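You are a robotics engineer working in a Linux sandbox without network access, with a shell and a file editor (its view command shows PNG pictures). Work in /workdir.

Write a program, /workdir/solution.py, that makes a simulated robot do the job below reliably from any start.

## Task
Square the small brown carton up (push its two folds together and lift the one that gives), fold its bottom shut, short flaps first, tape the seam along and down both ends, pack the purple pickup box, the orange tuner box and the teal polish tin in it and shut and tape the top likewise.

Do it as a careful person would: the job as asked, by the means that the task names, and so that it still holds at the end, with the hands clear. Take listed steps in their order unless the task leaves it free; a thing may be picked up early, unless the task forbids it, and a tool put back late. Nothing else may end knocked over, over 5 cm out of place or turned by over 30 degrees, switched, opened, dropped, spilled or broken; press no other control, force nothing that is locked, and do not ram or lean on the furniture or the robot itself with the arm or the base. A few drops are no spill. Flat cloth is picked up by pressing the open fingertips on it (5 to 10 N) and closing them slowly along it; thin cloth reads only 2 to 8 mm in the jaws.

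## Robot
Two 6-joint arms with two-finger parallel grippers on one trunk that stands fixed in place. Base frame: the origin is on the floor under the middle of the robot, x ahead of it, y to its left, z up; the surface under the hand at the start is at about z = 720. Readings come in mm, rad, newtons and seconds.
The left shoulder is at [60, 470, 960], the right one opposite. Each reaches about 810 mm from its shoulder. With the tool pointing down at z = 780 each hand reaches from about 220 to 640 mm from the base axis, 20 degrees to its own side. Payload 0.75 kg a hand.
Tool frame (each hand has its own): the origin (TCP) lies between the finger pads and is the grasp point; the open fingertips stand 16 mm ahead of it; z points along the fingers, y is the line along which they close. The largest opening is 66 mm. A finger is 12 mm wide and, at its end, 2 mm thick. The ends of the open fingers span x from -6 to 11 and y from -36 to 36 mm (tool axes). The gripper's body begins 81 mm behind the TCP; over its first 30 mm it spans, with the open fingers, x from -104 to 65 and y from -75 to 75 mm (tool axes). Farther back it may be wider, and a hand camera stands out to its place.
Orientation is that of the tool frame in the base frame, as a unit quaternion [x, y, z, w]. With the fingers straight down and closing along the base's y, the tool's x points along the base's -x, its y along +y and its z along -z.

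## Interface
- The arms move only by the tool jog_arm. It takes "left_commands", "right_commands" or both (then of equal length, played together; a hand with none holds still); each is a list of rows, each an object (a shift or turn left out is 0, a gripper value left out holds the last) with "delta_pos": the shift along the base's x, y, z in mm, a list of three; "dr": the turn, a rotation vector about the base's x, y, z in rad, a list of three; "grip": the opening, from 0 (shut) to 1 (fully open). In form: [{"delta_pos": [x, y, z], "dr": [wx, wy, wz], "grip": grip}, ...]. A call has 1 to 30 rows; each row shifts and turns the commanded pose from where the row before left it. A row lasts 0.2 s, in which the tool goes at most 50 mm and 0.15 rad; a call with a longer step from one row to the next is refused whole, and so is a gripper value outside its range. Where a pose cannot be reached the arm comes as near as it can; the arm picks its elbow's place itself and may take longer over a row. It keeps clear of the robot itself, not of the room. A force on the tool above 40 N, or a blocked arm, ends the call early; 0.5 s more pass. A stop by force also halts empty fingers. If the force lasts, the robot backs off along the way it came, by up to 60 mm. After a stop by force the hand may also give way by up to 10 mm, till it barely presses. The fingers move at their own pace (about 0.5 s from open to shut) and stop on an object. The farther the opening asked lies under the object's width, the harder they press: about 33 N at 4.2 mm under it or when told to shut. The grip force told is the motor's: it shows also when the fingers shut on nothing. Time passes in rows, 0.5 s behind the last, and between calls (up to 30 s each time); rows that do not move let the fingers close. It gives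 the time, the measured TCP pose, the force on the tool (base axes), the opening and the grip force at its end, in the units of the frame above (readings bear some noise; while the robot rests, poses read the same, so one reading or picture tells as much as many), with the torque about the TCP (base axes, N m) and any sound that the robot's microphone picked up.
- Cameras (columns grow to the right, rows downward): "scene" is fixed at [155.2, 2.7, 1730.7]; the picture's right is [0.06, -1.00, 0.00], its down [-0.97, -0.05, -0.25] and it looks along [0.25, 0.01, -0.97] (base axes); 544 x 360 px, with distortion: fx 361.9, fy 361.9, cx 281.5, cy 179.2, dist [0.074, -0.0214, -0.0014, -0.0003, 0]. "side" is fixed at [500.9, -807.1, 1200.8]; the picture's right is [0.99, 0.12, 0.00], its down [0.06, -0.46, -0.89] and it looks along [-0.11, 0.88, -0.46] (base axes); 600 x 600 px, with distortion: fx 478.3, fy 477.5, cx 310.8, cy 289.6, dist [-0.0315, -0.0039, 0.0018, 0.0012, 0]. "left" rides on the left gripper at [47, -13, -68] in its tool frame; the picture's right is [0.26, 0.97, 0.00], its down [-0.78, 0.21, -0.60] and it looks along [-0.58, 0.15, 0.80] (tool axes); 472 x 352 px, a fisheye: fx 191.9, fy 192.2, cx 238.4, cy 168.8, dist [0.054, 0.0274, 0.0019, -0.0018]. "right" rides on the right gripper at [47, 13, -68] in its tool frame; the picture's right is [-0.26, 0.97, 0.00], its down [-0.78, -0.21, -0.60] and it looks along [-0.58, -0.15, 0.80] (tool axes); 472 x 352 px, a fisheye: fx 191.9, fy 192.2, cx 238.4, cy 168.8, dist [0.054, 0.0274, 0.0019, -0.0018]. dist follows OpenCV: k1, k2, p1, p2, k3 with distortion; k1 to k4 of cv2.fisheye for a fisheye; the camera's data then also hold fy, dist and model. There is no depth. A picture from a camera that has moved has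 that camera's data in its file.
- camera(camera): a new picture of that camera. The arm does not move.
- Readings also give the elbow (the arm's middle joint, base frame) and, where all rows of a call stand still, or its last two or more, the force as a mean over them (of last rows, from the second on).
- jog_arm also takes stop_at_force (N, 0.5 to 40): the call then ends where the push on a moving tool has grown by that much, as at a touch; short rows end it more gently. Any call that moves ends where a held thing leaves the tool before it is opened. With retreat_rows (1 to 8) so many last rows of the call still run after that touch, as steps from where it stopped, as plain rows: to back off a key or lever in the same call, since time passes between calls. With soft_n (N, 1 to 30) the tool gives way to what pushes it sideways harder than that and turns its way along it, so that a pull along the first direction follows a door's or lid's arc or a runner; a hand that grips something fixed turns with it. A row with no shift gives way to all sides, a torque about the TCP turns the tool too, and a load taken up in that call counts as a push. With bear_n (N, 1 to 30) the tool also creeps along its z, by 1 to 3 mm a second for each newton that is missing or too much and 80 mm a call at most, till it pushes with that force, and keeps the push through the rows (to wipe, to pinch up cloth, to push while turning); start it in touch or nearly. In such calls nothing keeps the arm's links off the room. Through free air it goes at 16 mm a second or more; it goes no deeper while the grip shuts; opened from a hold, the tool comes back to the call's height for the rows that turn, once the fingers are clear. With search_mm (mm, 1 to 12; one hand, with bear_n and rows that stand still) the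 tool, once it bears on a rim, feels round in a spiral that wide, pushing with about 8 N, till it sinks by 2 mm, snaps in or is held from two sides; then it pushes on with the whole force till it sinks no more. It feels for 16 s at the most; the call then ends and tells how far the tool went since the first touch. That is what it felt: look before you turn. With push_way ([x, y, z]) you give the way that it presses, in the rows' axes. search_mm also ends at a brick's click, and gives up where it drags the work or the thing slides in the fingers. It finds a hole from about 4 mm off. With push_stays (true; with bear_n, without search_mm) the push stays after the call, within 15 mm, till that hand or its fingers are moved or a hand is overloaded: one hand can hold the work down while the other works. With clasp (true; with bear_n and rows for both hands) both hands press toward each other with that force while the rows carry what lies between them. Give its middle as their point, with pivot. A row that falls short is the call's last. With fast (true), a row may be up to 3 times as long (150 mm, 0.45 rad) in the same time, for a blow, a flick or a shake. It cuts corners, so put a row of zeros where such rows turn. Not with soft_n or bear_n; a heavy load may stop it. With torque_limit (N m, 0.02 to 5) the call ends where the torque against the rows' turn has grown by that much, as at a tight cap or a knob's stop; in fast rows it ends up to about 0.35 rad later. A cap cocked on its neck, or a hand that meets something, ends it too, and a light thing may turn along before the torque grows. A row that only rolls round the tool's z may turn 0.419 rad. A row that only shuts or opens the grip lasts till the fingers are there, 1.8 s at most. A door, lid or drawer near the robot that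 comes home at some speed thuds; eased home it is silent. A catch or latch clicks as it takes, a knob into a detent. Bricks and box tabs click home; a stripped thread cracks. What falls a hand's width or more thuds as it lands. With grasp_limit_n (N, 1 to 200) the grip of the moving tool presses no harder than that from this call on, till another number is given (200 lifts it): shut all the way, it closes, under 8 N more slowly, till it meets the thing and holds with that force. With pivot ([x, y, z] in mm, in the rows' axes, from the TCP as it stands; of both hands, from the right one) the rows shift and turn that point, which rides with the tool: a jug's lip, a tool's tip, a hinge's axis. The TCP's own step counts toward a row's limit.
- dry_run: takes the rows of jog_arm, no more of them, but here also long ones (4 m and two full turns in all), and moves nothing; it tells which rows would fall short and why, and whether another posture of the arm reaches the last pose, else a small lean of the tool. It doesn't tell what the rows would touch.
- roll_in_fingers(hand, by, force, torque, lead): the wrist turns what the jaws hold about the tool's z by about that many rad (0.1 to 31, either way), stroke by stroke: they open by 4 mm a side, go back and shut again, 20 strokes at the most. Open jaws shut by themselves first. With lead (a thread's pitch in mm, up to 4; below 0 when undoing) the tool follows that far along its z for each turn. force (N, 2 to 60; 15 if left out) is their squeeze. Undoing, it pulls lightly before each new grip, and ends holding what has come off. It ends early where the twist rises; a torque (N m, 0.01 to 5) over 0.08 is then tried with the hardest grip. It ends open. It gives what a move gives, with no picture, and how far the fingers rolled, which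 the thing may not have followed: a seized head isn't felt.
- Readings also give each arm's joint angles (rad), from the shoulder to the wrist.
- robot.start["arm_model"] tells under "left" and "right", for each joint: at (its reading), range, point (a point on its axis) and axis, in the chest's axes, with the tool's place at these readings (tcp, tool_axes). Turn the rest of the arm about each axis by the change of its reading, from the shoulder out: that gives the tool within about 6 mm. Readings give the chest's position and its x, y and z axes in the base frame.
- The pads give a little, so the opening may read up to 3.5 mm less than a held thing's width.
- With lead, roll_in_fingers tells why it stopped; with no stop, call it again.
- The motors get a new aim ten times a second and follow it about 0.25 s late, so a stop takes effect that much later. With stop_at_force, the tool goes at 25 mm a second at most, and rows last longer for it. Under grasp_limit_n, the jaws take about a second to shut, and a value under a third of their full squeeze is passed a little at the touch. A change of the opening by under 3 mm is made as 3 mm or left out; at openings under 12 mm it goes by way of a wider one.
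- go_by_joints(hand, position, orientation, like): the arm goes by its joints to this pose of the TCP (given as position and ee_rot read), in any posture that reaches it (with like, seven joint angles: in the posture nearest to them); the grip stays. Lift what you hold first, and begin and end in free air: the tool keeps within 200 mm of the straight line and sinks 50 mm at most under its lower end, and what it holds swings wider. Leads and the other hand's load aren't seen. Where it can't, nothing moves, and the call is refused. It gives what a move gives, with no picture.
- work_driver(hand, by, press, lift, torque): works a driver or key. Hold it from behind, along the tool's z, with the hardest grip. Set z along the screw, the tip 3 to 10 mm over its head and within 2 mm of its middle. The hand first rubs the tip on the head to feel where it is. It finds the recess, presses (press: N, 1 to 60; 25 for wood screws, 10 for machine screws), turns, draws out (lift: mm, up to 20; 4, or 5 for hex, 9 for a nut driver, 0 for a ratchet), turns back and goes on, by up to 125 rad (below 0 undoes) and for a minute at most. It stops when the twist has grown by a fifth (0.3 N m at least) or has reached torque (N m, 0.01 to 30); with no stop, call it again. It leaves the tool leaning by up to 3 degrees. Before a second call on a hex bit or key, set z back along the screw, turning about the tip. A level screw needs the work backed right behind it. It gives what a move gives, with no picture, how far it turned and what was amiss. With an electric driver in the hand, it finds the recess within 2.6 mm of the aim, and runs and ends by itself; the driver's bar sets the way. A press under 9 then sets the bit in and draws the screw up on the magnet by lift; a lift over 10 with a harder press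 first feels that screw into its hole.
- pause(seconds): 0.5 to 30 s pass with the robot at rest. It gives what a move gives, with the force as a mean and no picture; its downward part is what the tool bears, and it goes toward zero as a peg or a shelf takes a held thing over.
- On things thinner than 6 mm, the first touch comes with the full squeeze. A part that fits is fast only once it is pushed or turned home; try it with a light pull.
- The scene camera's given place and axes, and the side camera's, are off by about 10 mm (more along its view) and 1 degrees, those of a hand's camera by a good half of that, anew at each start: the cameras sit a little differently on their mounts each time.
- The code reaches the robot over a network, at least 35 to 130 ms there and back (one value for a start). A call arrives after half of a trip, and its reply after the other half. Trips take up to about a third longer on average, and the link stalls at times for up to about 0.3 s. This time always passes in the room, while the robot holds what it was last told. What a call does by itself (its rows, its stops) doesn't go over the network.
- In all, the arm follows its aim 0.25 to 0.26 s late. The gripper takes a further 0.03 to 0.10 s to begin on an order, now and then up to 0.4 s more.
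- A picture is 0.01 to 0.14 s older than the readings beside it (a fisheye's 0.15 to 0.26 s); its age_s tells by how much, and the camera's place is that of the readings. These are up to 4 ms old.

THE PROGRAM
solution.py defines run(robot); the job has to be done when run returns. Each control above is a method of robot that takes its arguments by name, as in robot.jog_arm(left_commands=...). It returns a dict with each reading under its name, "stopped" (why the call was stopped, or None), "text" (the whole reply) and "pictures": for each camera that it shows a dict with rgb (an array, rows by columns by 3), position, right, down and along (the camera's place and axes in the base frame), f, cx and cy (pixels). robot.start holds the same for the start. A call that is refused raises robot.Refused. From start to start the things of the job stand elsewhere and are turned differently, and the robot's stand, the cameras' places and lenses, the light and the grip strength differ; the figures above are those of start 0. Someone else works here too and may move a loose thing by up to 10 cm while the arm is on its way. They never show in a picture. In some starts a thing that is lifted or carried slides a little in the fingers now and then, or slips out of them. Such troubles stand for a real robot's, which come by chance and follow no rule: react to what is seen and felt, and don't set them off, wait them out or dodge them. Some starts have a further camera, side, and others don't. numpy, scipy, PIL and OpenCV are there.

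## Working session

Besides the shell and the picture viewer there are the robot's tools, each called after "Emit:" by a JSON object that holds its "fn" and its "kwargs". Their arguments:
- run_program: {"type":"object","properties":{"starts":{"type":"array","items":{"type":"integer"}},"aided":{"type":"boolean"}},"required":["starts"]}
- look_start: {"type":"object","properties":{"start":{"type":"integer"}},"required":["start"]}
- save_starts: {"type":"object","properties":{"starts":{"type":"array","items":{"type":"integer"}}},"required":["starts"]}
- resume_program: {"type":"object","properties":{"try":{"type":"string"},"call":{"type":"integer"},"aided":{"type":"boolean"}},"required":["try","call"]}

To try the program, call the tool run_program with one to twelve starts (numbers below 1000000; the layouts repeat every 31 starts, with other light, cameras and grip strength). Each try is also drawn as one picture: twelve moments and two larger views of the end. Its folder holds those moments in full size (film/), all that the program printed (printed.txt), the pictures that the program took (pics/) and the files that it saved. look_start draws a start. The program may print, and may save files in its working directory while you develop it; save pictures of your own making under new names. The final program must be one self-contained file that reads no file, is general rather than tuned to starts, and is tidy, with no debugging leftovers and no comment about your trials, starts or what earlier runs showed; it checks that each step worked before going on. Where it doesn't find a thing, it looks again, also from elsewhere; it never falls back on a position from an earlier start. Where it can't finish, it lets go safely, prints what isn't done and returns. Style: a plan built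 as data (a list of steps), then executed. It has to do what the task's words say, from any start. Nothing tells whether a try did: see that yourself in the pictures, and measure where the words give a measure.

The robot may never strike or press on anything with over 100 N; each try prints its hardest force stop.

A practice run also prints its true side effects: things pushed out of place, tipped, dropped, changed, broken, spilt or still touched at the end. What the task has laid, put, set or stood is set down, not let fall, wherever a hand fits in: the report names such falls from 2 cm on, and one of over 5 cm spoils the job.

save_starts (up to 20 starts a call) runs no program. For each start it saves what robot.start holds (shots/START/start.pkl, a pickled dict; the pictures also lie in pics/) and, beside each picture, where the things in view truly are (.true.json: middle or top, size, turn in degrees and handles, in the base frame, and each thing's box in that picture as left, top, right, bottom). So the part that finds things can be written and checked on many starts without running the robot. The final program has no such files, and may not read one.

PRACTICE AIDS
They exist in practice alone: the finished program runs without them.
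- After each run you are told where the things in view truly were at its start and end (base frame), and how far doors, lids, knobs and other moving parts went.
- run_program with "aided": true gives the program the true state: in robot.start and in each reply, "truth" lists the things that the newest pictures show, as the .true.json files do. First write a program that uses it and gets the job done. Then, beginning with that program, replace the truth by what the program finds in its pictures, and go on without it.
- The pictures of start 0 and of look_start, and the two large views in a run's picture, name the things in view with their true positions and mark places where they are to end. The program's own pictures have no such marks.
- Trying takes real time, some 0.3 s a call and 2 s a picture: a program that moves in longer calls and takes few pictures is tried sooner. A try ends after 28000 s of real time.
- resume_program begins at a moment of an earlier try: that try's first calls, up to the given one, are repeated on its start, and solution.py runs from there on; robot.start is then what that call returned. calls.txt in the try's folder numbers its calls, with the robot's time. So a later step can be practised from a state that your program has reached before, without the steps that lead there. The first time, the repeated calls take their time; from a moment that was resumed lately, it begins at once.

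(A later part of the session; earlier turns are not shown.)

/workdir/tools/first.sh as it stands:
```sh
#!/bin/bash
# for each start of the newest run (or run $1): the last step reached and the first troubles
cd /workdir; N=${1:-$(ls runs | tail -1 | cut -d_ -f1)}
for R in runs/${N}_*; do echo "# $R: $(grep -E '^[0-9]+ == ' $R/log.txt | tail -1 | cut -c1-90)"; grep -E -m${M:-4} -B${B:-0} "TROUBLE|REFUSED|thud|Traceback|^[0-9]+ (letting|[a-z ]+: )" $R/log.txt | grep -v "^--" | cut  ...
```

Emit:
{"fn": "run_program", "kwargs": {"starts": [67,69,71,73,77,97,99,100,103,105,109,112], "aided": true}}

```text
start 67: the program ran to its end; ended at 2049 s after 1171 calls; force stops 0; side effects: none; picture: runs/090_start67/film.png
truly, at the start (base frame, mm): small brown carton middle [304.0, -135.0, 722.0], turned -76.0 degrees; purple pickup box middle [299.0, 251.0, 749.0], turned 19.0 degrees; small brown carton inside top [261.0, -145.0, 793.0], turned -76.0 degrees; orange tuner box middle [326.0, 160.0, 751.0], turned 12.0 degrees; teal polish tin middle [353.0, 69.0, 754.0], turned 16.0 degrees; small brown carton back top flap middle [421.0, -250.0, 731.0], turned to 0.0 degrees (shut 90.0, open 0.0); small brown carton back wall middle [337.0, -271.0, 731.0], turned to 178.0 degrees (shut 90.0, open 0.0); small brown carton front top flap middle [388.0, -115.0, 722.0], turned to 0.0 degrees (shut 90.0, open 0.0); small brown carton left top flap middle [376.0, -81.0, 728.0], turned to 0.0 degrees (shut 90.0, open 0.0); small brown carton left wall middle [296.0, -101.0, 728.0], turned to 2.0 degrees (shut 90.0, open 0.0); small brown carton right wall middle [345.0, -305.0, 724.0], turned to 2.0 degrees (shut 90.0, open 0.0); small brown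 carton back bottom flap middle [253.0, -291.0, 731.0], turned to 0.0 degrees (shut 90.0, open 0.0); small brown carton front bottom flap middle [220.0, -155.0, 722.0], turned to 0.0 degrees (shut 90.0, open 0.0); small brown carton left bottom flap middle [215.0, -120.0, 728.0], turned to 0.0 degrees (shut 90.0, open 0.0); order board middle [326.0, 160.0, 724.0], turned 16.0 degrees; red tape gun middle [376.0, -459.0, 749.0], turned -19.0 degrees
truly, at the end (base frame, mm): small brown carton middle [346.0, -191.0, 772.0], turned 128.0 degrees; red tape gun middle [387.0, -461.0, 749.0], turned -19.0 degrees
truly, parts that move: small brown carton back top flap turns from 90 (shut) to 0 (open) degrees: 0 at the start, -0.6 to 90.4 on the way, 90.3 at the end; small brown carton back wall turns from 90 (shut) to 0 (open) degrees: 178 at the start, 45 to 178 on the way, 92.7 at the end; small brown carton front top flap turns from 90 (shut) to 0 (open) degrees: 0 at the start, -3.1 to 90.3 on the way, 90.2 at the end; small brown carton left top flap turns from 90 (shut) to 0 (open) degrees: 0 at the start, 0 to 124.6 on the way, 90 at the end; small brown carton left wall turns from 90 (shut) to 0 (open) degrees: 2 at the start, 2 to 135 on the way, 87.3 at the end; small brown carton right wall turns from 90 (shut) to 0 (open) degrees: 2 at the start, 2 to 135 on the way, 87.3 at the end; small brown carton back bottom flap turns from 90 (shut) to 0 (open) degrees: 0 at the start, -0.8 to 90.3 on the way, 90 at the end; small brown carton front bottom flap turns from 90 (shut) to 0 (open) degrees: 0 at the start, 0 to 90.4 on the way, 90 at the end

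start 69: the program ran to its end; ended at 2069 s after 1183 calls; force stops 0; side effects: none; picture: runs/090_start69/film.png
truly, at the start (base frame, mm): small brown carton middle [420.0, -43.0, 722.0], turned -68.0 degrees; purple pickup box middle [468.0, 285.0, 749.0], turned 61.0 degrees; small brown carton inside top [378.0, -60.0, 793.0], turned -68.0 degrees; orange tuner box middle [549.0, 235.0, 751.0], turned 54.0 degrees; teal polish tin middle [629.0, 184.0, 754.0], turned 58.0 degrees; small brown carton left bottom flap middle [330.0, -41.0, 728.0], turned to 0.0 degrees (shut 90.0, open 0.0); small brown carton front bottom flap middle [340.0, -75.0, 722.0], turned to 0.0 degrees (shut 90.0, open 0.0); small brown carton left wall middle [406.0, -10.0, 728.0], turned to 2.0 degrees (shut 90.0, open 0.0); small brown carton back bottom flap middle [392.0, -205.0, 731.0], turned to 0.0 degrees (shut 90.0, open 0.0); small brown carton back wall middle [472.0, -173.0, 731.0], turned to 178.0 degrees (shut 90.0, open 0.0); small brown carton left top flap middle [483.0, 20.0, 728.0], turned to 0.0 degrees (shut 90.0, open 0.0); small brown carton right bottom flap middle [409.0, -236.0, 724.0], turned to -0.0 degrees (shut 90.0, open 0.0); small brown carton front top flap middle [500.0, -11.0, 722.0], turned to 0.0 degrees (shut 90.0, open 0.0); small brown carton right wall middle [485.0, -205.0, 724.0], turned to 2.0 degrees (shut 90.0, open 0.0); small brown carton back top flap middle [552.0, -140.0, 731.0], turned to 0.0 degrees (shut 90.0, open 0.0); small brown carton right top flap middle [562.0, -174.0, 724.0], turned to -0.0 degrees (shut 90.0, open 0.0)
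truly, at the end (base frame, mm): small brown carton middle [335.0, -194.0, 772.0], turned 127.0 degrees; red tape gun middle [402.0, -414.0, 749.0], turned -12.0 degrees
truly, parts that move: small brown carton left bottom flap turns from 90 (shut) to 0 (open) degrees: 0 at the start, -4.9 to 124.7 on the way, 89.7 at the end; small brown carton front bottom flap turns from 90 (shut) to 0 (open) degrees: 0 at the start, 0 to 90.4 on the way, 90 at the end; small brown carton left wall turns from 90 (shut) to 0 (open) degrees: 2 at the start, 2 to 135 on the way, 87.3 at the end; small brown carton back bottom flap turns from 90 (shut) to 0 (open) degrees: 0 at the start, -1.8 to 90.3 on the way, 90.1 at the end; small brown carton back wall turns from 90 (shut) to 0 (open) degrees: 178 at the start, 45 to 178 on the way, 92.7 at the end; small brown carton left top flap turns from 90 (shut) to 0 (open) degrees: 0 at the start, -0.1 to 125 on the way, 90 at the end; small brown carton right bottom flap turns from 90 (shut) to 0 (open) degrees: -0 at the start, -4.9 to 122.8 on the way, 89.7 at the end; small brown carton front top flap turns from 90 (shut) to 0 (open) degrees: 0 at the start, -1.5 to 90.3 on the way, 90.2 at the end

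start 71: the program ran to its end; ended at 813 s after 441 calls; force stops 0; side effects: none; picture: runs/090_start71/film.png
truly, at the start (base frame, mm): small brown carton middle [366.0, -120.0, 722.0], turned -85.0 degrees; purple pickup box middle [492.0, 91.0, 749.0], turned -171.0 degrees; small brown carton inside top [321.0, -124.0, 793.0], turned -85.0 degrees; orange tuner box middle [482.0, 185.0, 751.0], turned -178.0 degrees; teal polish tin middle [473.0, 280.0, 754.0], turned -174.0 degrees; order board middle [482.0, 185.0, 724.0], turned -174.0 degrees; small brown carton left wall middle [363.0, -85.0, 728.0], turned to 2.0 degrees (shut 90.0, open 0.0); small brown carton left bottom flap middle [281.0, -92.0, 728.0], turned to 0.0 degrees (shut 90.0, open 0.0); small brown carton front bottom flap middle [280.0, -127.0, 722.0], turned to 0.0 degrees (shut 90.0, open 0.0); small brown carton left top flap middle [445.0, -78.0, 728.0], turned to 0.0 degrees (shut 90.0, open 0.0); small brown carton front top flap middle [452.0, -113.0, 722.0], turned to 0.0 degrees (shut 90.0, open 0.0); small brown carton back wall middle [377.0, -259.0, 731.0], turned to 178.0 degrees (shut 90.0, open 0.0); small brown carton back bottom flap middle [291.0, -266.0, 731.0], turned to 0.0 degrees (shut 90.0, open 0.0); small brown carton back top flap middle [463.0, -252.0, 731.0], turned to 0.0 degrees (shut 90.0, open 0.0)
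truly, at the end (base frame, mm): small brown carton middle [442.0, -92.0, 841.0], turned 147.0 degrees; purple pickup box middle [492.0, 91.0, 749.0], turned -171.0 degrees; small brown carton inside top [403.0, -152.0, 886.0], turned 147.0 degrees; orange tuner box middle [482.0, 185.0, 751.0], turned -178.0 degrees; teal polish tin middle [473.0, 280.0, 754.0], turned -174.0 degrees; red tape gun middle [362.0, -467.0, 749.0], turned 17.0 degrees; small brown carton back wall middle [358.0, -209.0, 841.0], turned to 92.7 degrees (shut 90.0, open 0.0); small brown carton back bottom flap middle [378.0, -179.0, 892.0], turned to 90.3 degrees (shut 90.0, open 0.0); small brown carton left bottom flap middle [461.0, -188.0, 888.0], turned to 90.0 degrees (shut 90.0, open 0.0)
truly, parts that move: small brown carton left wall turns from 90 (shut) to 0 (open) degrees: 2 at the start, 2 to 135 on the way, 87.3 at the end; small brown carton left bottom flap turns from 90 (shut) to 0 (open) degrees: 0 at the start, -4.7 to 124.1 on the way, 90 at the end; small brown carton front bottom flap turns from 90 (shut) to 0 (open) degrees: 0 at the start, 0 to 90.3 on the way, 90.3 at the end; small brown carton left top flap turns from 90 (shut) to 0 (open) degrees: 0 at the start, 0 to 0 on the way, 0 at the end; small brown carton front top flap turns from 90 (shut) to 0 (open) degrees: 0 at the start, -1.9 to 2 on the way, 1.2 at the end; small brown carton back wall turns from 90 (shut) to 0 (open) degrees: 178 at the start, 45 to 178 on the way, 92.7 at the end; small brown carton back bottom flap turns from 90 (shut) to 0 (open) degrees: 0 at the start, -1.6 to 90.3 on the way, 90.3 at the end; small brown carton back top flap turns from 90 (shut) to 0 (open) degrees: 0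 at the start, -0.8 to 3.2 on the way, 1.5 at the end

start 73: the program ran to its end; ended at 985 s after 526 calls; force stops 0; side effects: none; picture: runs/090_start73/film.png
truly, at the start (base frame, mm): small brown carton middle [376.0, -41.0, 722.0], turned -98.0 degrees; purple pickup box middle [335.0, 240.0, 749.0], turned 86.0 degrees; small brown carton inside top [332.0, -35.0, 793.0], turned -98.0 degrees; orange tuner box middle [430.0, 228.0, 751.0], turned 79.0 degrees; teal polish tin middle [524.0, 216.0, 754.0], turned 83.0 degrees; small brown carton front bottom flap middle [290.0, -30.0, 722.0], turned to 0.0 degrees (shut 90.0, open 0.0); small brown carton left bottom flap middle [299.0, 5.0, 728.0], turned to 0.0 degrees (shut 90.0, open 0.0); small brown carton back bottom flap middle [271.0, -168.0, 731.0], turned to 0.0 degrees (shut 90.0, open 0.0); small brown carton left wall middle [381.0, -6.0, 728.0], turned to 2.0 degrees (shut 90.0, open 0.0); small brown carton back wall middle [357.0, -180.0, 731.0], turned to 178.0 degrees (shut 90.0, open 0.0); small brown carton left top flap middle [462.0, -18.0, 728.0], turned to 0.0 degrees (shut 90.0, open 0.0); small brown carton front top flap middle [461.0, -53.0, 722.0], turned to 0.0 degrees (shut 90.0, open 0.0); small brown carton back top flap middle [443.0, -192.0, 731.0], turned to 0.0 degrees (shut 90.0, open 0.0); order board middle [430.0, 228.0, 724.0], turned 83.0 degrees; red tape gun middle [381.0, -454.0, 749.0], turned 21.0 degrees
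truly, at the end (base frame, mm): small brown carton middle [499.0, -24.0, 722.0], turned 136.0 degrees; purple pickup box middle [335.0, 240.0, 749.0], turned 86.0 degrees; small brown carton inside top [530.0, 8.0, 793.0], turned 136.0 degrees; orange tuner box middle [430.0, 228.0, 751.0], turned 79.0 degrees; teal polish tin middle [524.0, 216.0, 754.0], turned 83.0 degrees; red tape gun middle [394.0, -443.0, 749.0], turned 22.0 degrees
truly, parts that move: small brown carton front bottom flap turns from 90 (shut) to 0 (open) degrees: 0 at the start, -0.1 to 90.3 on the way, 90.3 at the end; small brown carton left bottom flap turns from 90 (shut) to 0 (open) degrees: 0 at the start, -4.9 to 124.5 on the way, 90 at the end; small brown carton back bottom flap turns from 90 (shut) to 0 (open) degrees: 0 at the start, -0.9 to 90.3 on the way, 90.3 at the end; small brown carton left wall turns from 90 (shut) to 0 (open) degrees: 2 at the start, 2 to 135 on the way, 87.2 at the end; small brown carton back wall turns from 90 (shut) to 0 (open) degrees: 178 at the start, 45 to 178 on the way, 92.7 at the end; small brown carton left top flap turns from 90 (shut) to 0 (open) degrees: 0 at the start, 0 to 0 on the way, 0 at the end; small brown carton front top flap turns from 90 (shut) to 0 (open) degrees: 0 at the start, -1.6 to 2.5 on the way, 1.2 at the end; small brown carton back top flap turns from 90 (shut) to 0 (open) degrees: 0 at the start, -4.2 to 2.1 on the way, 0.5 at the end

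start 77: the program ran to its end; ended at 2095 s after 1218 calls; force stops 0; side effects: none; picture: runs/090_start77/film.png
truly, at the start (base frame, mm): small brown carton middle [313.0, -117.0, 722.0], turned -87.0 degrees; purple pickup box middle [484.0, 107.0, 749.0], turned -167.0 degrees; small brown carton inside top [268.0, -119.0, 793.0], turned -87.0 degrees; orange tuner box middle [468.0, 201.0, 751.0], turned -174.0 degrees; teal polish tin middle [452.0, 295.0, 754.0], turned -170.0 degrees; order board middle [468.0, 201.0, 724.0], turned -170.0 degrees; small brown carton left wall middle [310.0, -82.0, 728.0], turned to 2.0 degrees (shut 90.0, open 0.0); small brown carton left top flap middle [393.0, -77.0, 728.0], turned to 0.0 degrees (shut 90.0, open 0.0); small brown carton front top flap middle [399.0, -112.0, 722.0], turned to 0.0 degrees (shut 90.0, open 0.0); small brown carton back wall middle [321.0, -256.0, 731.0], turned to 178.0 degrees (shut 90.0, open 0.0); small brown carton left bottom flap middle [228.0, -87.0, 728.0], turned to 0.0 degrees (shut 90.0, open 0.0); small brown carton front bottom flap middle [226.0, -122.0, 722.0], turned to 0.0 degrees (shut 90.0, open 0.0); small brown carton back top flap middle [407.0, -251.0, 731.0], turned to 0.0 degrees (shut 90.0, open 0.0); small brown carton back bottom flap middle [235.0, -261.0, 731.0], turned to 0.0 degrees (shut 90.0, open 0.0); small brown carton right wall middle [323.0, -292.0, 724.0], turned to 2.0 degrees (shut 90.0, open 0.0); small brown carton right top flap middle [405.0, -287.0, 724.0], turned to -0.0 degrees (shut 90.0, open 0.0)
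truly, at the end (base frame, mm): small brown carton middle [343.0, -194.0, 772.0], turned 129.0 degrees; red tape gun middle [391.0, -471.0, 749.0], turned 24.0 degrees
truly, parts that move: small brown carton left wall turns from 90 (shut) to 0 (open) degrees: 2 at the start, 2 to 135 on the way, 87.3 at the end; small brown carton left top flap turns from 90 (shut) to 0 (open) degrees: 0 at the start, 0 to 124.5 on the way, 90 at the end; small brown carton front top flap turns from 90 (shut) to 0 (open) degrees: 0 at the start, -2.4 to 90.3 on the way, 90.2 at the end; small brown carton back wall turns from 90 (shut) to 0 (open) degrees: 178 at the start, 45 to 178 on the way, 92.7 at the end; small brown carton left bottom flap turns from 90 (shut) to 0 (open) degrees: 0 at the start, -3.7 to 124.6 on the way, 89.7 at the end; small brown carton front bottom flap turns from 90 (shut) to 0 (open) degrees: 0 at the start, 0 to 90.4 on the way, 90 at the end; small brown carton back top flap turns from 90 (shut) to 0 (open) degrees: 0 at the start, -3.1 to 90.4 on the way, 90.3 at the end; small brown carton back bottom flap turns from 90 (shut) to 0 (open) degrees: 0 at the start, -1.2 to 90.3 on the way, 90 at the end

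start 97: the program ran to its end; ended at 670 s after 370 calls; force stops 0; side effects: tape gun was pushed out of place; picture: runs/090_start97/film.png
truly, at the start (base frame, mm): small brown carton middle [426.0, 6.0, 722.0], turned -77.0 degrees; purple pickup box middle [571.0, 234.0, 749.0], turned -83.0 degrees; small brown carton inside top [383.0, -4.0, 793.0], turned -77.0 degrees; orange tuner box middle [476.0, 228.0, 751.0], turned -90.0 degrees; teal polish tin middle [381.0, 221.0, 754.0], turned -86.0 degrees; small brown carton back bottom flap middle [373.0, -150.0, 731.0], turned to 0.0 degrees (shut 90.0, open 0.0); small brown carton right bottom flap middle [385.0, -183.0, 724.0], turned to -0.0 degrees (shut 90.0, open 0.0); small brown carton front bottom flap middle [342.0, -14.0, 722.0], turned to 0.0 degrees (shut 90.0, open 0.0); small brown carton back wall middle [457.0, -131.0, 731.0], turned to 178.0 degrees (shut 90.0, open 0.0); small brown carton left bottom flap middle [338.0, 21.0, 728.0], turned to 0.0 degrees (shut 90.0, open 0.0); small brown carton right wall middle [465.0, -165.0, 724.0], turned to 2.0 degrees (shut 90.0, open 0.0); small brown carton left wall middle [418.0, 40.0, 728.0], turned to 2.0 degrees (shut 90.0, open 0.0); small brown carton back top flap middle [542.0, -111.0, 731.0], turned to 0.0 degrees (shut 90.0, open 0.0); small brown carton right top flap middle [546.0, -147.0, 724.0], turned to -0.0 degrees (shut 90.0, open 0.0); small brown carton front top flap middle [510.0, 25.0, 722.0], turned to 0.0 degrees (shut 90.0, open 0.0); small brown carton left top flap middle [499.0, 58.0, 728.0], turned to 0.0 degrees (shut 90.0, open 0.0)
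truly, at the end (base frame, mm): small brown carton middle [468.0, 24.0, 722.0], turned -94.0 degrees; purple pickup box middle [571.0, 234.0, 749.0], turned -83.0 degrees; small brown carton inside top [423.0, 28.0, 793.0], turned -94.0 degrees; orange tuner box middle [476.0, 228.0, 751.0], turned -90.0 degrees; teal polish tin middle [381.0, 221.0, 754.0], turned -86.0 degrees; red tape gun middle [441.0, -450.0, 749.0], turned -14.0 degrees
truly, parts that move: small brown carton back bottom flap turns from 90 (shut) to 0 (open) degrees: 0 at the start, -0.1 to 0.3 on the way, 0.3 at the end; small brown carton right bottom flap turns from 90 (shut) to 0 (open) degrees: -0 at the start, -0 to 0.6 on the way, 0.1 at the end; small brown carton front bottom flap turns from 90 (shut) to 0 (open) degrees: 0 at the start, 0 to 0.7 on the way, 0.4 at the end; small brown carton back wall turns from 90 (shut) to 0 (open) degrees: 178 at the start, 177.9 to 178 on the way, 178 at the end; small brown carton left bottom flap turns from 90 (shut) to 0 (open) degrees: 0 at the start, -0.4 to 0.4 on the way, -0.1 at the end; small brown carton right wall turns from 90 (shut) to 0 (open) degrees: 2 at the start, 2 to 2.1 on the way, 2 at the end; small brown carton left wall turns from 90 (shut) to 0 (open) degrees: 2 at the start, 2 to 2.1 on the way, 2 at the end; small brown carton back top flap turns from 90 (shut) to 0 (open) degrees: 0 at the start, 0 to 0.5 on the way, 0.1 at the end

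start 99: the program ran to its end; ended at 913 s after 458 calls; force stops 0; side effects: none; picture: runs/090_start99/film.png
truly, at the start (base frame, mm): small brown carton middle [307.0, -4.0, 722.0], turned -53.0 degrees; purple pickup box middle [401.0, 432.0, 749.0], turned 6.0 degrees; small brown carton inside top [271.0, -31.0, 793.0], turned -53.0 degrees; orange tuner box middle [406.0, 337.0, 751.0], turned -1.0 degrees; teal polish tin middle [411.0, 242.0, 754.0], turned 3.0 degrees; small brown carton left wall middle [285.0, 24.0, 728.0], turned to 2.0 degrees (shut 90.0, open 0.0); small brown carton left bottom flap middle [220.0, -26.0, 728.0], turned to 0.0 degrees (shut 90.0, open 0.0); small brown carton front bottom flap middle [238.0, -56.0, 722.0], turned to 0.0 degrees (shut 90.0, open 0.0); small brown carton left top flap middle [351.0, 74.0, 728.0], turned to 0.0 degrees (shut 90.0, open 0.0); small brown carton front top flap middle [375.0, 48.0, 722.0], turned to 0.0 degrees (shut 90.0, open 0.0); small brown carton back wall middle [391.0, -115.0, 731.0], turned to 178.0 degrees (shut 90.0, open 0.0); small brown carton back bottom flap middle [322.0, -168.0, 731.0], turned to 0.0 degrees (shut 90.0, open 0.0); order board middle [406.0, 337.0, 724.0], turned 3.0 degrees; small brown carton right wall middle [412.0, -144.0, 724.0], turned to 2.0 degrees (shut 90.0, open 0.0); small brown carton right bottom flap middle [347.0, -193.0, 724.0], turned to -0.0 degrees (shut 90.0, open 0.0); small brown carton back top flap middle [460.0, -63.0, 731.0], turned to 0.0 degrees (shut 90.0, open 0.0)
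truly, at the end (base frame, mm): small brown carton middle [511.0, -5.0, 761.0], turned 125.0 degrees; purple pickup box middle [401.0, 432.0, 749.0], turned 6.0 degrees; small brown carton inside top [580.0, 43.0, 771.0], turned 125.0 degrees; orange tuner box middle [406.0, 337.0, 751.0], turned -1.0 degrees; teal polish tin middle [411.0, 242.0, 754.0], turned 3.0 degrees; red tape gun middle [396.0, -391.0, 749.0], turned -14.0 degrees; order board middle [406.0, 337.0, 724.0], turned 3.0 degrees
truly, parts that move: small brown carton left wall turns from 90 (shut) to 0 (open) degrees: 2 at the start, 2 to 135 on the way, 87.3 at the end; small brown carton left bottom flap turns from 90 (shut) to 0 (open) degrees: 0 at the start, -4.1 to 124.4 on the way, 90 at the end; small brown carton front bottom flap turns from 90 (shut) to 0 (open) degrees: 0 at the start, 0 to 90.4 on the way, 90.3 at the end; small brown carton left top flap turns from 90 (shut) to 0 (open) degrees: 0 at the start, 0 to 0.4 on the way, 0.3 at the end; small brown carton front top flap turns from 90 (shut) to 0 (open) degrees: 0 at the start, -0.7 to 2.4 on the way, 1 at the end; small brown carton back wall turns from 90 (shut) to 0 (open) degrees: 178 at the start, 45 to 178 on the way, 92.7 at the end; small brown carton back bottom flap turns from 90 (shut) to 0 (open) degrees: 0 at the start, 0 to 90.3 on the way, 90.3 at the end; small brown carton right wall turns from 90 (shut) to 0 (open) degrees: 2 at the start, 2 to 135 on the way, 87.3 at the end

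start 100: the program ran to its end; ended at 520 s after 290 calls; force stops 0; side effects: none; picture: runs/090_start100/film.png
truly, at the start (base frame, mm): small brown carton middle [420.0, -43.0, 722.0], turned -68.0 degrees; purple pickup box middle [468.0, 285.0, 749.0], turned 61.0 degrees; small brown carton inside top [378.0, -60.0, 793.0], turned -68.0 degrees; orange tuner box middle [549.0, 235.0, 751.0], turned 54.0 degrees; teal polish tin middle [629.0, 185.0, 754.0], turned 58.0 degrees; order board middle [549.0, 235.0, 724.0], turned 58.0 degrees; small brown carton front bottom flap middle [340.0, -75.0, 722.0], turned to 0.0 degrees (shut 90.0, open 0.0); small brown carton left bottom flap middle [330.0, -41.0, 728.0], turned to 0.0 degrees (shut 90.0, open 0.0); small brown carton back bottom flap middle [392.0, -205.0, 731.0], turned to 0.0 degrees (shut 90.0, open 0.0); small brown carton left wall middle [406.0, -10.0, 728.0], turned to 2.0 degrees (shut 90.0, open 0.0); small brown carton back wall middle [472.0, -173.0, 731.0], turned to 178.0 degrees (shut 90.0, open 0.0); small brown carton right bottom flap middle [409.0, -236.0, 724.0], turned to -0.0 degrees (shut 90.0, open 0.0); small brown carton right wall middle [485.0, -205.0, 724.0], turned to 2.0 degrees (shut 90.0, open 0.0); small brown carton left top flap middle [483.0, 21.0, 728.0], turned to 0.0 degrees (shut 90.0, open 0.0); small brown carton front top flap middle [500.0, -10.0, 722.0], turned to 0.0 degrees (shut 90.0, open 0.0); small brown carton back top flap middle [552.0, -140.0, 731.0], turned to 0.0 degrees (shut 90.0, open 0.0)
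truly, at the end (base frame, mm): small brown carton middle [432.0, 11.0, 722.0], turned -91.0 degrees; purple pickup box middle [468.0, 285.0, 749.0], turned 61.0 degrees; small brown carton inside top [387.0, 12.0, 793.0], turned -91.0 degrees; orange tuner box middle [549.0, 235.0, 751.0], turned 54.0 degrees; teal polish tin middle [629.0, 185.0, 754.0], turned 58.0 degrees; red tape gun middle [389.0, -405.0, 749.0], turned -6.0 degrees
truly, parts that move: small brown carton front bottom flap turns from 90 (shut) to 0 (open) degrees: 0 at the start, 0 to 0 on the way, 0 at the end; small brown carton left bottom flap turns from 90 (shut) to 0 (open) degrees: 0 at the start, 0 to 0.4 on the way, 0.4 at the end; small brown carton back bottom flap turns from 90 (shut) to 0 (open) degrees: 0 at the start, 0 to 0 on the way, 0 at the end; small brown carton left wall turns from 90 (shut) to 0 (open) degrees: 2 at the start, 2 to 2 on the way, 2 at the end; small brown carton back wall turns from 90 (shut) to 0 (open) degrees: 178 at the start, 178 to 178 on the way, 178 at the end; small brown carton right bottom flap turns from 90 (shut) to 0 (open) degrees: -0 at the start, -0 to -0 on the way, 0 at the end; small brown carton right wall turns from 90 (shut) to 0 (open) degrees: 2 at the start, 2 to 2 on the way, 2 at the end; small brown carton left top flap turns from 90 (shut) to 0 (open) degrees: 0 at the start, 0 to 0 on the way, 0 at the end

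start 103: the program ran to its end; ended at 2002 s after 1116 calls; force stops 0; side effects: none; picture: runs/090_start103/film.png
truly, at the start (base frame, mm): small brown carton middle [395.0, -124.0, 722.0], turned -119.0 degrees; purple pickup box middle [549.0, 118.0, 749.0], turned -113.0 degrees; small brown carton inside top [356.0, -102.0, 793.0], turned -119.0 degrees; orange tuner box middle [464.0, 160.0, 751.0], turned -120.0 degrees; teal polish tin middle [379.0, 202.0, 754.0], turned -116.0 degrees; order board middle [464.0, 160.0, 724.0], turned -116.0 degrees; small brown carton back wall middle [328.0, -246.0, 731.0], turned to 178.0 degrees (shut 90.0, open 0.0); small brown carton back top flap middle [403.0, -288.0, 731.0], turned to 0.0 degrees (shut 90.0, open 0.0); small brown carton right wall middle [310.0, -277.0, 724.0], turned to 2.0 degrees (shut 90.0, open 0.0); small brown carton back bottom flap middle [252.0, -204.0, 731.0], turned to 0.0 degrees (shut 90.0, open 0.0); small brown carton left bottom flap middle [340.0, -53.0, 728.0], turned to 0.0 degrees (shut 90.0, open 0.0); small brown carton right top flap middle [383.0, -317.0, 724.0], turned to -0.0 degrees (shut 90.0, open 0.0); small brown carton left wall middle [412.0, -93.0, 728.0], turned to 2.0 degrees (shut 90.0, open 0.0); small brown carton front top flap middle [471.0, -166.0, 722.0], turned to 0.0 degrees (shut 90.0, open 0.0); small brown carton right bottom flap middle [238.0, -237.0, 724.0], turned to -0.0 degrees (shut 90.0, open 0.0); small brown carton left top flap middle [484.0, -133.0, 728.0], turned to 0.0 degrees (shut 90.0, open 0.0)
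truly, at the end (base frame, mm): small brown carton middle [372.0, -176.0, 772.0], turned 132.0 degrees; small brown carton inside top [425.0, -128.0, 728.0], turned 132.0 degrees; red tape gun middle [443.0, -454.0, 749.0], turned -26.0 degrees
truly, parts that move: small brown carton back wall turns from 90 (shut) to 0 (open) degrees: 178 at the start, 45 to 178 on the way, 92.7 at the end; small brown carton back top flap turns from 90 (shut) to 0 (open) degrees: 0 at the start, -0.8 to 90.3 on the way, 90.3 at the end; small brown carton right wall turns from 90 (shut) to 0 (open) degrees: 2 at the start, 2 to 135 on the way, 87.3 at the end; small brown carton back bottom flap turns from 90 (shut) to 0 (open) degrees: 0 at the start, -0.6 to 90.3 on the way, 90 at the end; small brown carton left bottom flap turns from 90 (shut) to 0 (open) degrees: 0 at the start, -2.6 to 124.7 on the way, 89.7 at the end; small brown carton right top flap turns from 90 (shut) to 0 (open) degrees: -0 at the start, -2.5 to 118 on the way, 90 at the end; small brown carton left wall turns from 90 (shut) to 0 (open) degrees: 2 at the start, 2 to 135 on the way, 87.3 at the end; small brown carton front top flap turns from 90 (shut) to 0 (open) degrees: 0 at the start, -3 to 90.3 on the way, 90.2 at the end

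start 105: the program ran to its end; ended at 909 s after 467 calls; force stops 0; side effects: none; picture: runs/090_start105/film.png
truly, at the start (base frame, mm): small brown carton middle [362.0, -113.0, 722.0], turned -62.0 degrees; purple pickup box middle [330.0, 100.0, 749.0], turned -169.0 degrees; small brown carton inside top [322.0, -134.0, 793.0], turned -62.0 degrees; orange tuner box middle [316.0, 194.0, 751.0], turned -176.0 degrees; teal polish tin middle [302.0, 288.0, 754.0], turned -172.0 degrees; small brown carton back wall middle [427.0, -237.0, 731.0], turned to 178.0 degrees (shut 90.0, open 0.0); small brown carton back bottom flap middle [351.0, -277.0, 731.0], turned to 0.0 degrees (shut 90.0, open 0.0); small brown carton right wall middle [444.0, -268.0, 724.0], turned to 2.0 degrees (shut 90.0, open 0.0); small brown carton back top flap middle [503.0, -196.0, 731.0], turned to 0.0 degrees (shut 90.0, open 0.0); small brown carton right bottom flap middle [371.0, -306.0, 724.0], turned to -0.0 degrees (shut 90.0, open 0.0); small brown carton right top flap middle [516.0, -229.0, 724.0], turned to -0.0 degrees (shut 90.0, open 0.0); small brown carton front bottom flap middle [285.0, -153.0, 722.0], turned to 0.0 degrees (shut 90.0, open 0.0); small brown carton left wall middle [345.0, -82.0, 728.0], turned to 2.0 degrees (shut 90.0, open 0.0); small brown carton left bottom flap middle [272.0, -121.0, 728.0], turned to 0.0 degrees (shut 90.0, open 0.0); small brown carton front top flap middle [438.0, -73.0, 722.0], turned to 0.0 degrees (shut 90.0, open 0.0); small brown carton left top flap middle [418.0, -44.0, 728.0], turned to 0.0 degrees (shut 90.0, open 0.0)
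truly, at the end (base frame, mm): small brown carton middle [473.0, -62.0, 828.0], turned 134.0 degrees; purple pickup box middle [330.0, 100.0, 749.0], turned -169.0 degrees; small brown carton inside top [441.0, -93.0, 900.0], turned 134.0 degrees; orange tuner box middle [316.0, 194.0, 751.0], turned -176.0 degrees; teal polish tin middle [302.0, 288.0, 754.0], turned -172.0 degrees; red tape gun middle [365.0, -472.0, 749.0], turned -25.0 degrees; small brown carton back wall middle [378.0, -148.0, 891.0], turned to 91.9 degrees (shut 90.0, open 0.0)
truly, parts that move: small brown carton back wall turns from 90 (shut) to 0 (open) degrees: 178 at the start, 45 to 178 on the way, 91.9 at the end; small brown carton back bottom flap turns from 90 (shut) to 0 (open) degrees: 0 at the start, -1.6 to 90.3 on the way, 90.2 at the end; small brown carton right wall turns from 90 (shut) to 0 (open) degrees: 2 at the start, 2 to 135 on the way, 88.1 at the end; small brown carton back top flap turns from 90 (shut) to 0 (open) degrees: 0 at the start, -2 to 1.9 on the way, 1.1 at the end; small brown carton right bottom flap turns from 90 (shut) to 0 (open) degrees: -0 at the start, -5.1 to 121.9 on the way, 90 at the end; small brown carton right top flap turns from 90 (shut) to 0 (open) degrees: -0 at the start, -0.1 to -0 on the way, -0 at the end; small brown carton front bottom flap turns from 90 (shut) to 0 (open) degrees: 0 at the start, 0 to 90.4 on the way, 90.3 at the end; small brown carton left wall turns from 90 (shut) to 0 (open) degrees: 2 at the start, 2 to 135 on the way, 88.1 at the end

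start 109: the program ran to its end; ended at 450 s after 246 calls; force stops 0; side effects: tape gun was pushed out of place; picture: runs/090_start109/film.png
truly, at the start (base frame, mm): small brown carton middle [460.0, -22.0, 722.0], turned -107.0 degrees; purple pickup box middle [445.0, 209.0, 749.0], turned 95.0 degrees; small brown carton inside top [417.0, -9.0, 793.0], turned -107.0 degrees; orange tuner box middle [540.0, 212.0, 751.0], turned 88.0 degrees; teal polish tin middle [635.0, 216.0, 754.0], turned 92.0 degrees; small brown carton back bottom flap middle [336.0, -130.0, 731.0], turned to 0.0 degrees (shut 90.0, open 0.0); small brown carton right bottom flap middle [330.0, -165.0, 724.0], turned to -0.0 degrees (shut 90.0, open 0.0); small brown carton front bottom flap middle [377.0, 3.0, 722.0], turned to 0.0 degrees (shut 90.0, open 0.0); small brown carton left bottom flap middle [391.0, 36.0, 728.0], turned to 0.0 degrees (shut 90.0, open 0.0); small brown carton back wall middle [419.0, -156.0, 731.0], turned to 178.0 degrees (shut 90.0, open 0.0); small brown carton left wall middle [470.0, 12.0, 728.0], turned to 2.0 degrees (shut 90.0, open 0.0); order board middle [540.0, 212.0, 724.0], turned 92.0 degrees; small brown carton back top flap middle [501.0, -181.0, 731.0], turned to 0.0 degrees (shut 90.0, open 0.0); small brown carton front top flap middle [542.0, -47.0, 722.0], turned to 0.0 degrees (shut 90.0, open 0.0); small brown carton left top flap middle [549.0, -13.0, 728.0], turned to 0.0 degrees (shut 90.0, open 0.0); red tape gun middle [394.0, -403.0, 749.0], turned 11.0 degrees
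truly, at the end (base frame, mm): small brown carton middle [395.0, -56.0, 722.0], turned -76.0 degrees; purple pickup box middle [445.0, 209.0, 749.0], turned 95.0 degrees; small brown carton inside top [351.0, -67.0, 793.0], turned -76.0 degrees; orange tuner box middle [540.0, 212.0, 751.0], turned 88.0 degrees; teal polish tin middle [635.0, 216.0, 754.0], turned 92.0 degrees; red tape gun middle [397.0, -488.0, 749.0], turned 13.0 degrees
truly, parts that move: small brown carton back bottom flap turns from 90 (shut) to 0 (open) degrees: 0 at the start, 0 to 0 on the way, 0 at the end; small brown carton right bottom flap turns from 90 (shut) to 0 (open) degrees: -0 at the start, -0 to 0.2 on the way, 0.2 at the end; small brown carton front bottom flap turns from 90 (shut) to 0 (open) degrees: 0 at the start, 0 to 0 on the way, 0 at the end; small brown carton left bottom flap turns from 90 (shut) to 0 (open) degrees: 0 at the start, 0 to 0.4 on the way, 0.3 at the end; small brown carton back wall turns from 90 (shut) to 0 (open) degrees: 178 at the start, 178 to 178 on the way, 178 at the end; small brown carton left wall turns from 90 (shut) to 0 (open) degrees: 2 at the start, 2 to 2 on the way, 2 at the end; small brown carton back top flap turns from 90 (shut) to 0 (open) degrees: 0 at the start, 0 to 0.6 on the way, 0.4 at the end; small brown carton front top flap turns from 90 (shut) to 0 (open) degrees: 0 at the start, 0 to 0 on the way, 0 at the end

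start 112: the program ran to its end; ended at 490 s after 270 calls; force stops 0; side effects: tape gun was pushed out of place; picture: runs/090_start112/film.png
truly, at the start (base frame, mm): small brown carton middle [410.0, -25.0, 722.0], turned -90.0 degrees; purple pickup box middle [392.0, 341.0, 749.0], turned 32.0 degrees; small brown carton inside top [365.0, -25.0, 793.0], turned -90.0 degrees; orange tuner box middle [437.0, 258.0, 751.0], turned 25.0 degrees; teal polish tin middle [483.0, 174.0, 754.0], turned 29.0 degrees; small brown carton back bottom flap middle [324.0, -165.0, 731.0], turned to 0.0 degrees (shut 90.0, open 0.0); order board middle [437.0, 258.0, 724.0], turned 29.0 degrees; small brown carton back wall middle [410.0, -165.0, 731.0], turned to 178.0 degrees (shut 90.0, open 0.0); small brown carton front bottom flap middle [324.0, -25.0, 722.0], turned to 0.0 degrees (shut 90.0, open 0.0); small brown carton left bottom flap middle [328.0, 10.0, 728.0], turned to 0.0 degrees (shut 90.0, open 0.0); small brown carton left wall middle [410.0, 10.0, 728.0], turned to 2.0 degrees (shut 90.0, open 0.0); small brown carton back top flap middle [496.0, -165.0, 731.0], turned to 0.0 degrees (shut 90.0, open 0.0); small brown carton front top flap middle [496.0, -25.0, 722.0], turned to 0.0 degrees (shut 90.0, open 0.0); small brown carton left top flap middle [492.0, 10.0, 728.0], turned to 0.0 degrees (shut 90.0, open 0.0); red tape gun middle [400.0, -400.0, 749.0], turned 0.0 degrees; carton leaflet middle [740.0, -80.0, 853.0], turned -90.0 degrees
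truly, at the end (base frame, mm): small brown carton middle [403.0, -93.0, 722.0], turned -76.0 degrees; purple pickup box middle [392.0, 341.0, 749.0], turned 32.0 degrees; small brown carton inside top [360.0, -104.0, 793.0], turned -76.0 degrees; orange tuner box middle [437.0, 258.0, 751.0], turned 25.0 degrees; teal polish tin middle [492.0, 204.0, 754.0], turned 30.0 degrees; red tape gun middle [411.0, -505.0, 749.0], turned -15.0 degrees
truly, parts that move: small brown carton back bottom flap turns from 90 (shut) to 0 (open) degrees: 0 at the start, 0 to 0 on the way, 0 at the end; small brown carton back wall turns from 90 (shut) to 0 (open) degrees: 178 at the start, 178 to 178 on the way, 178 at the end; small brown carton front bottom flap turns from 90 (shut) to 0 (open) degrees: 0 at the start, 0 to 0 on the way, 0 at the end; small brown carton left bottom flap turns from 90 (shut) to 0 (open) degrees: 0 at the start, 0 to 0.4 on the way, 0.4 at the end; small brown carton left wall turns from 90 (shut) to 0 (open) degrees: 2 at the start, 2 to 2 on the way, 2 at the end; small brown carton back top flap turns from 90 (shut) to 0 (open) degrees: 0 at the start, 0 to 0.5 on the way, 0.3 at the end; small brown carton front top flap turns from 90 (shut) to 0 (open) degrees: 0 at the start, 0 to 0 on the way, -0 at the end; small brown carton left top flap turns from 90 (shut) to 0 (open) degrees: 0 at the start, 0 to 0 on the way, 0 at the end
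```

```bash
cd /workdir; M=4 W=190 tools/first.sh 090
```

```text
# runs/090_start100: 58 == 1 square the carton up t120
116 square the carton up: the left fingers have slipped over the fold
116 TROUBLE [('square_up', 1628)] 
150 square the carton up: the left fingers have slipped over the fold
150 TROUBLE [('square_up', 1628)] 
# runs/090_start103: 1116 == end t2001 cpu180 [(686, 'purple pickup box'), (723, 'purple pickup box'), (794, 'o
100 square the carton up: the right fingers have slipped over the fold
100 TROUBLE [('square_up', 1636)] 
161 square the carton up: the right fingers have slipped over the fold
161 TROUBLE [('square_up', 1636)] 
# runs/090_start105: 305 == 5 tape the bottom t570
113 square the carton up: the left fingers have slipped over the fold
113 TROUBLE [('square_up', 1628)] 
428 tape the bottom: the carton is not where or as it should be
428 TROUBLE [('tape', 2270), ('see', 1388)] 
# runs/090_start109: 58 == 1 square the carton up t122
122 square the carton up: the right fingers have slipped over the fold
122 TROUBLE [('square_up', 1636)] 
156 square the carton up: the left fingers have slipped over the fold
156 TROUBLE [('square_up', 1628)] 
# runs/090_start112: 58 == 1 square the carton up t120
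123 square the carton up: the right fingers have slipped over the fold
123 TROUBLE [('square_up', 1636)] [(103, 'teal polish tin')]
159 square the carton up: the right fingers have slipped over the fold
159 TROUBLE [('square_up', 1636)] [(103, 'teal polish tin')]
# runs/090_start67: 1171 == end t2048 cpu212 [(672, 'purple pickup box'), (793, 'purple pickup box'), (793, 'o
153 square the carton up: the right fingers have slipped over the fold
153 TROUBLE [('square_up', 1636)] 
189 square the carton up: the right fingers have slipped over the fold
189 TROUBLE [('square_up', 1636)] 
# runs/090_start69: 1183 == end t2068 cpu190 [(746, 'purple pickup box'), (786, 'purple pickup box'), (858, 'o
116 square the carton up: the left fingers have slipped over the fold
116 TROUBLE [('square_up', 1628)] 
171 square the carton up: the left fingers have slipped over the fold
171 TROUBLE [('square_up', 1628)] 
# runs/090_start71: 269 == 5 tape the bottom t509
392 tape the bottom: the right hand has no room for its next move
392 TROUBLE [('tape', 2271), ('taped', 2250), ('reach', 1352)] 
404 tape the bottom: the right hand has no room for its next move
404 TROUBLE [('tape', 2260), ('taped', 2250), ('reach', 1352)] 
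# runs/090_start73: 364 == 5 tape the bottom t646
134 square the carton up: the right fingers have slipped over the fold
134 TROUBLE [('square_up', 1636)] 
487 tape the bottom: the carton is not where or as it should be
487 TROUBLE [('tape', 2270), ('see', 1388)] 
# runs/090_start77: 1218 == end t2094 cpu201 [(755, 'purple pickup box'), (799, 'purple pickup box'), (988, 'p
114 square the carton up: the right fingers have slipped over the fold
114 TROUBLE [('square_up', 1636)] 
150 square the carton up: the right fingers have slipped over the fold
150 TROUBLE [('square_up', 1636)] 
# runs/090_start97: 58 == 1 square the carton up t122
121 square the carton up: the left fingers have slipped over the fold
121 TROUBLE [('square_up', 1628)] 
172 square the carton up: the left fingers have slipped over the fold
172 TROUBLE [('square_up', 1628)] 
# runs/090_start99: 298 == 5 tape the bottom t574
419 tape the bottom: the carton is not where or as it should be
419 TROUBLE [('tape', 2270), ('see', 1388)] 
428 tape the bottom: the carton is not where or as it should be
428 TROUBLE [('find_carton', 2696), ('see', 1388)] 
```

```bash
cd /workdir; echo "## 090_77"; sed -n '/== 1/,/TROUBLE/p' runs/090_start77/log.txt | tail -12 | cut -c1-170; echo "## 084_77"; sed -n '/== 1/,/== 2/p' runs/084_start77/log.txt | tail -17 | head -12| cut -c1-170; echo "## 090_73"; grep -B14 -m1 "tape the bottom: " runs/090_start73/log.txt | cut -c1-170; diff <(cat bak_src_083/b_arm.py) src/b_arm.py | head -70; diff bak_src_083/g_square.py src/g_square.py
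```

```text
## 090_77
1184 (np.float64(93) 60 20) R[98 19 52] L18 t-5 y-2 in [21 0 -2] [-1 8 -3] e[-2 -3 -2] f[1 0 -6] o22 C[389 -142] d-51 
1188  ! heard: snap
1191 over home R[-358 -43 -88] L10 t26 y-16 in [20 5 6] [1 -5 -1] e[1 0 0] f[0 0 4] o22 C[396 -145] d-51 
1195 down R[-338 -83 -75] L90 t57 y0 in [18 4 -2] [0 -41 0] e[2 0 -1] f[6 -4 14] o22 C[396 -145] d-51 
1204  look gun m0.70 n319 err [-9 0 -1]
1206  look carton m0.51 n190 err [-1 -3 -2] th-1 [0 0 0 0] C[396 -145 772] d-51 th87 B[0 0 90 0]
1207  stripe scene [60 50 50 46 42 39 37 37 36 37 39 42]
1215  look carton m0.50 n300 err [-2 -3 -1] th-1 [0 0 0 0] C[396 -145 772] d-51 th87 B[0 0 90 0]
1218  stripe left [87 85 85 85 87 87 87 89 87 85 85 83]
1218  stripe right [82 83 83 83 83 84 83 84 85 83 82 83]
1218 == 14 leave the gun where it was t2094
1218 == end t2094 cpu201 [(755, 'purple pickup box'), (799, 'purple pickup box'), (988, 'purple pickup box'), (988, 'orange tuner box'), (988, 'teal polish tin'), (1092, 
## 084_77
70 slid to [449 -183 726] -75 l e[1 -1 -1] f[-6 3 9] r e[3 -2 0] f[-9 -4 25] o65 C[449 -186 726] d-76 th2
76  look carton m0.65 n221 err [-1 -1 -1] th0 C[447 -184 726] d-77 th2
79  look carton m0.62 n179 err [-1 -1 -1] th0 C[447 -184 726] d-77 th2
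85 slid to [453 -175 726] -78 r e[1 -2 0] f[-8 -7 18] C[455 -178 726] d-77 th2
90  look carton m0.63 n218 err [-1 -1 -1] th0 C[455 -178 726] d-78 th2
97  look carton m0.63 n356 err [-1 -1 -1] th0 C[455 -178 726] d-78 th2
105 down [0 0 1.7] [0 0 1.9] l e[0 0 0] f[-2 1 0] o40 r e[-1 -2 -1] f[6 -1 0] o40 C[455 -178 726] d-78 th2
106 ramp l e[-1 -1 0] f[0 -3 17] o40 r e[0 -2 -1] f[3 -2 -1] o40 C[452 -168 726] d-78 th2
107 ramp l e[-1 -1 0] f[1 1 7] o40 r e[-2 0 -1] f[4 -5 -2] o40 C[452 -168 726] d-78 th2
108 ramp l e[-1 -1 0] f[-2 10 8] o40 r e[-3 1 -1] f[6 -12 -1] o40 C[451 -168 726] d-78 th2
109 ramp l e[-2 0 0] f[-1 14 11] o40 r e[-2 1 0] f[6 -19 -2] o40 C[450 -167 727] d-78 th2
110 ramp l e[-2 0 0] f[-2 14 8] o40 r e[-2 0 0] f[6 -19 -2] o40 C[450 -167 727] d-78 th2
## 090_73
458  ! heard: rip
458 (120 -62 48 -8 1 13) R[122 -12 -69] L49 t3 y3 in [18 -2 -1] [10 -10 -12] e[-1 -2 -1] f[12 3 -4] o25 C[380 -139] d-49 
459 (120 -62 41 -7 0 12) R[122 -11 -68] L41 t3 y3 in [18 -2 -1] [11 -10 -13] e[-2 0 1] f[10 4 -5] o26 C[380 -139] d-49 
460  ! heard: snap
460 (120 -61 34 -7 0 12) R[126 -13 -61] L35 t4 y0 in [18 -2 -1] [10 -10 -13] e[2 0 5] f[13 3 -4] o26 C[380 -140] d-49 
461 (123 -60 26 -6 0 10) R[129 -14 -53] L28 t4 y0 in [19 -2 -1] [11 -11 -12] e[1 2 12] f[10 2 0] o26 C[380 -140] d-49 
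462 (np.float64(87) np.float64(-23) np.float64(40)) R[132 -18 -43] L29 t0 y8 in [18 -2 -1] [9 -8 -11] e[7 -1 0] f[-1 -2 -5] o25 C[380 -140] d-49 
463 (np.float64(87) 60 20) R[111 -8 54] L14 t1 y4 in [20 -3 0] [5 -4 -6] e[1 1 1] f[0 1 -6] o23 C[380 -140] d-48 
472 over home R[349 237 -108] L-16 t27 y24 in [19 4 5] [3 -7 -3] e[0 0 2] f[-3 5 3] o22 C[500 -16] d136 [1 0]
476 down R[322 266 -97] L-88 t57 y1 in [16 5 -1] [0 -41 -1] e[1 0 -1] f[-3 1 0] o22 C[500 -16] d136 [1 0]
485  look gun m0.70 n192 err [-1 3 0]
487  look carton m0.24 n167 err [-135 -141 0] th1 C[500 -16 793] d136 th86
487  look carton m0.26 n171 err [-25 -13 11] th-4 C[500 -16 793] d136 th86
487  look carton m0.26 n170 err [-25 -14 11] th-3 C[500 -16 793] d136 th86
487 tape the bottom: the carton is not where or as it should be
86a87
>     adrift = True  # dev
92c93
<         self.goal = self.sent = self.aim = self.lag = None
---
>         self.goal = self.sent = self.aim = self.lag = self.adrift = None
106,107c107,108
<         """Go on from where the hand stands, after a move that did not run to its end."""
<         self.goal, self.sent, self.aim, self.lag = self.at, sent or self.reading, self.joints, np.zeros(6)
---
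>         """Go on from where the hand stands, after a move that did not run to its end and left its command in doubt."""
>         self.goal, self.sent, self.aim, self.lag, self.adrift = self.at, sent or self.reading, self.joints, np.zeros(6), True
134a136,139
>     def span(self, pose):
>         """How far the wrist is from the shoulder. Near its full stretch of 606 mm the arm grows slack."""
>         return norm(pose.back(WRIST).p - self.shoulder)
> 
242c247
<                     hand.sent = hand.reading
---
>                     hand.sent, hand.adrift = hand.reading, True
249c254
<                 elif reply['stopped'] or f'{hand.name} hand out of reach' in reply['text']:
---
>                 elif f'{hand.name} hand out of reach' in reply['text']:
256a262,264
>             if reply['stopped']:
>                 for hand in self.hands:
>                     hand.halt()
324a333,347
>     def by_joints(self, hand, joints):
>         """Leave the way to the robot, after which the commanded pose is known exactly. False if it finds none."""
>         told = joints - hand.zero_error
>         pose = hand.pose(told)
>         try:
>             reply = self.call('go_by_joints', hand=hand.name, position=pose.p.tolist(),
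>                               orientation=Rotation.from_matrix(pose.R).as_quat().tolist(), like=np.insert(told, 2, 0).tolist())
>         except self.robot.Refused:
>             return False
>         hand.halt(None if reply['stopped'] else pose)
>         if reply['stopped']:
>             raise Trouble(reply['stopped'])
>         hand.adrift = False
>         return True
> 
337,348c360,362
<             told = legs[1][-1] - hand.zero_error
<             try:
<                 reply = self.call('go_by_joints', hand=hand.name, position=hand.pose(told).p.tolist(),
<                                   orientation=Rotation.from_matrix(hand.pose(told).R).as_quat().tolist(),
<                                   like=np.insert(told, 2, 0).tolist())
<             except self.robot.Refused:
<                 continue
<             hand.halt(None if reply['stopped'] else hand.pose(told))
<             if reply['stopped']:
<                 raise Trouble(reply['stopped'])
<             self.move({hand: back}, speed, 40)
<             return
---
>             if self.by_joints(hand, legs[1][-1]):
>                 self.move({hand: back}, speed, 40)
>                 return
240c240
<         return [cornering(carton, hand, tilt, 50) + Z * 60, cornering(carton, hand, tilt, 34), cornering(carton, hand, tilt, 3),
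---
>         return [cornering(carton, hand, tilt, 56) + Z * 60, cornering(carton, hand, tilt, 48), cornering(carton, hand, tilt, 3),
249c249,250
<             tilts[hand] = min((52, 44, 60, 36), key=lambda tilt: round(job.effort({hand: path(start, hand, tilt)}, 'carton'), 1))
---
>             tilts[hand] = min((52, 60, 44, 36), key=lambda tilt: round(job.effort({hand: path(start, hand, tilt)}, 'carton'), 1)
>                               + max(0, 52 - tilt) / 16 * (start.upper_end == TOP))
```

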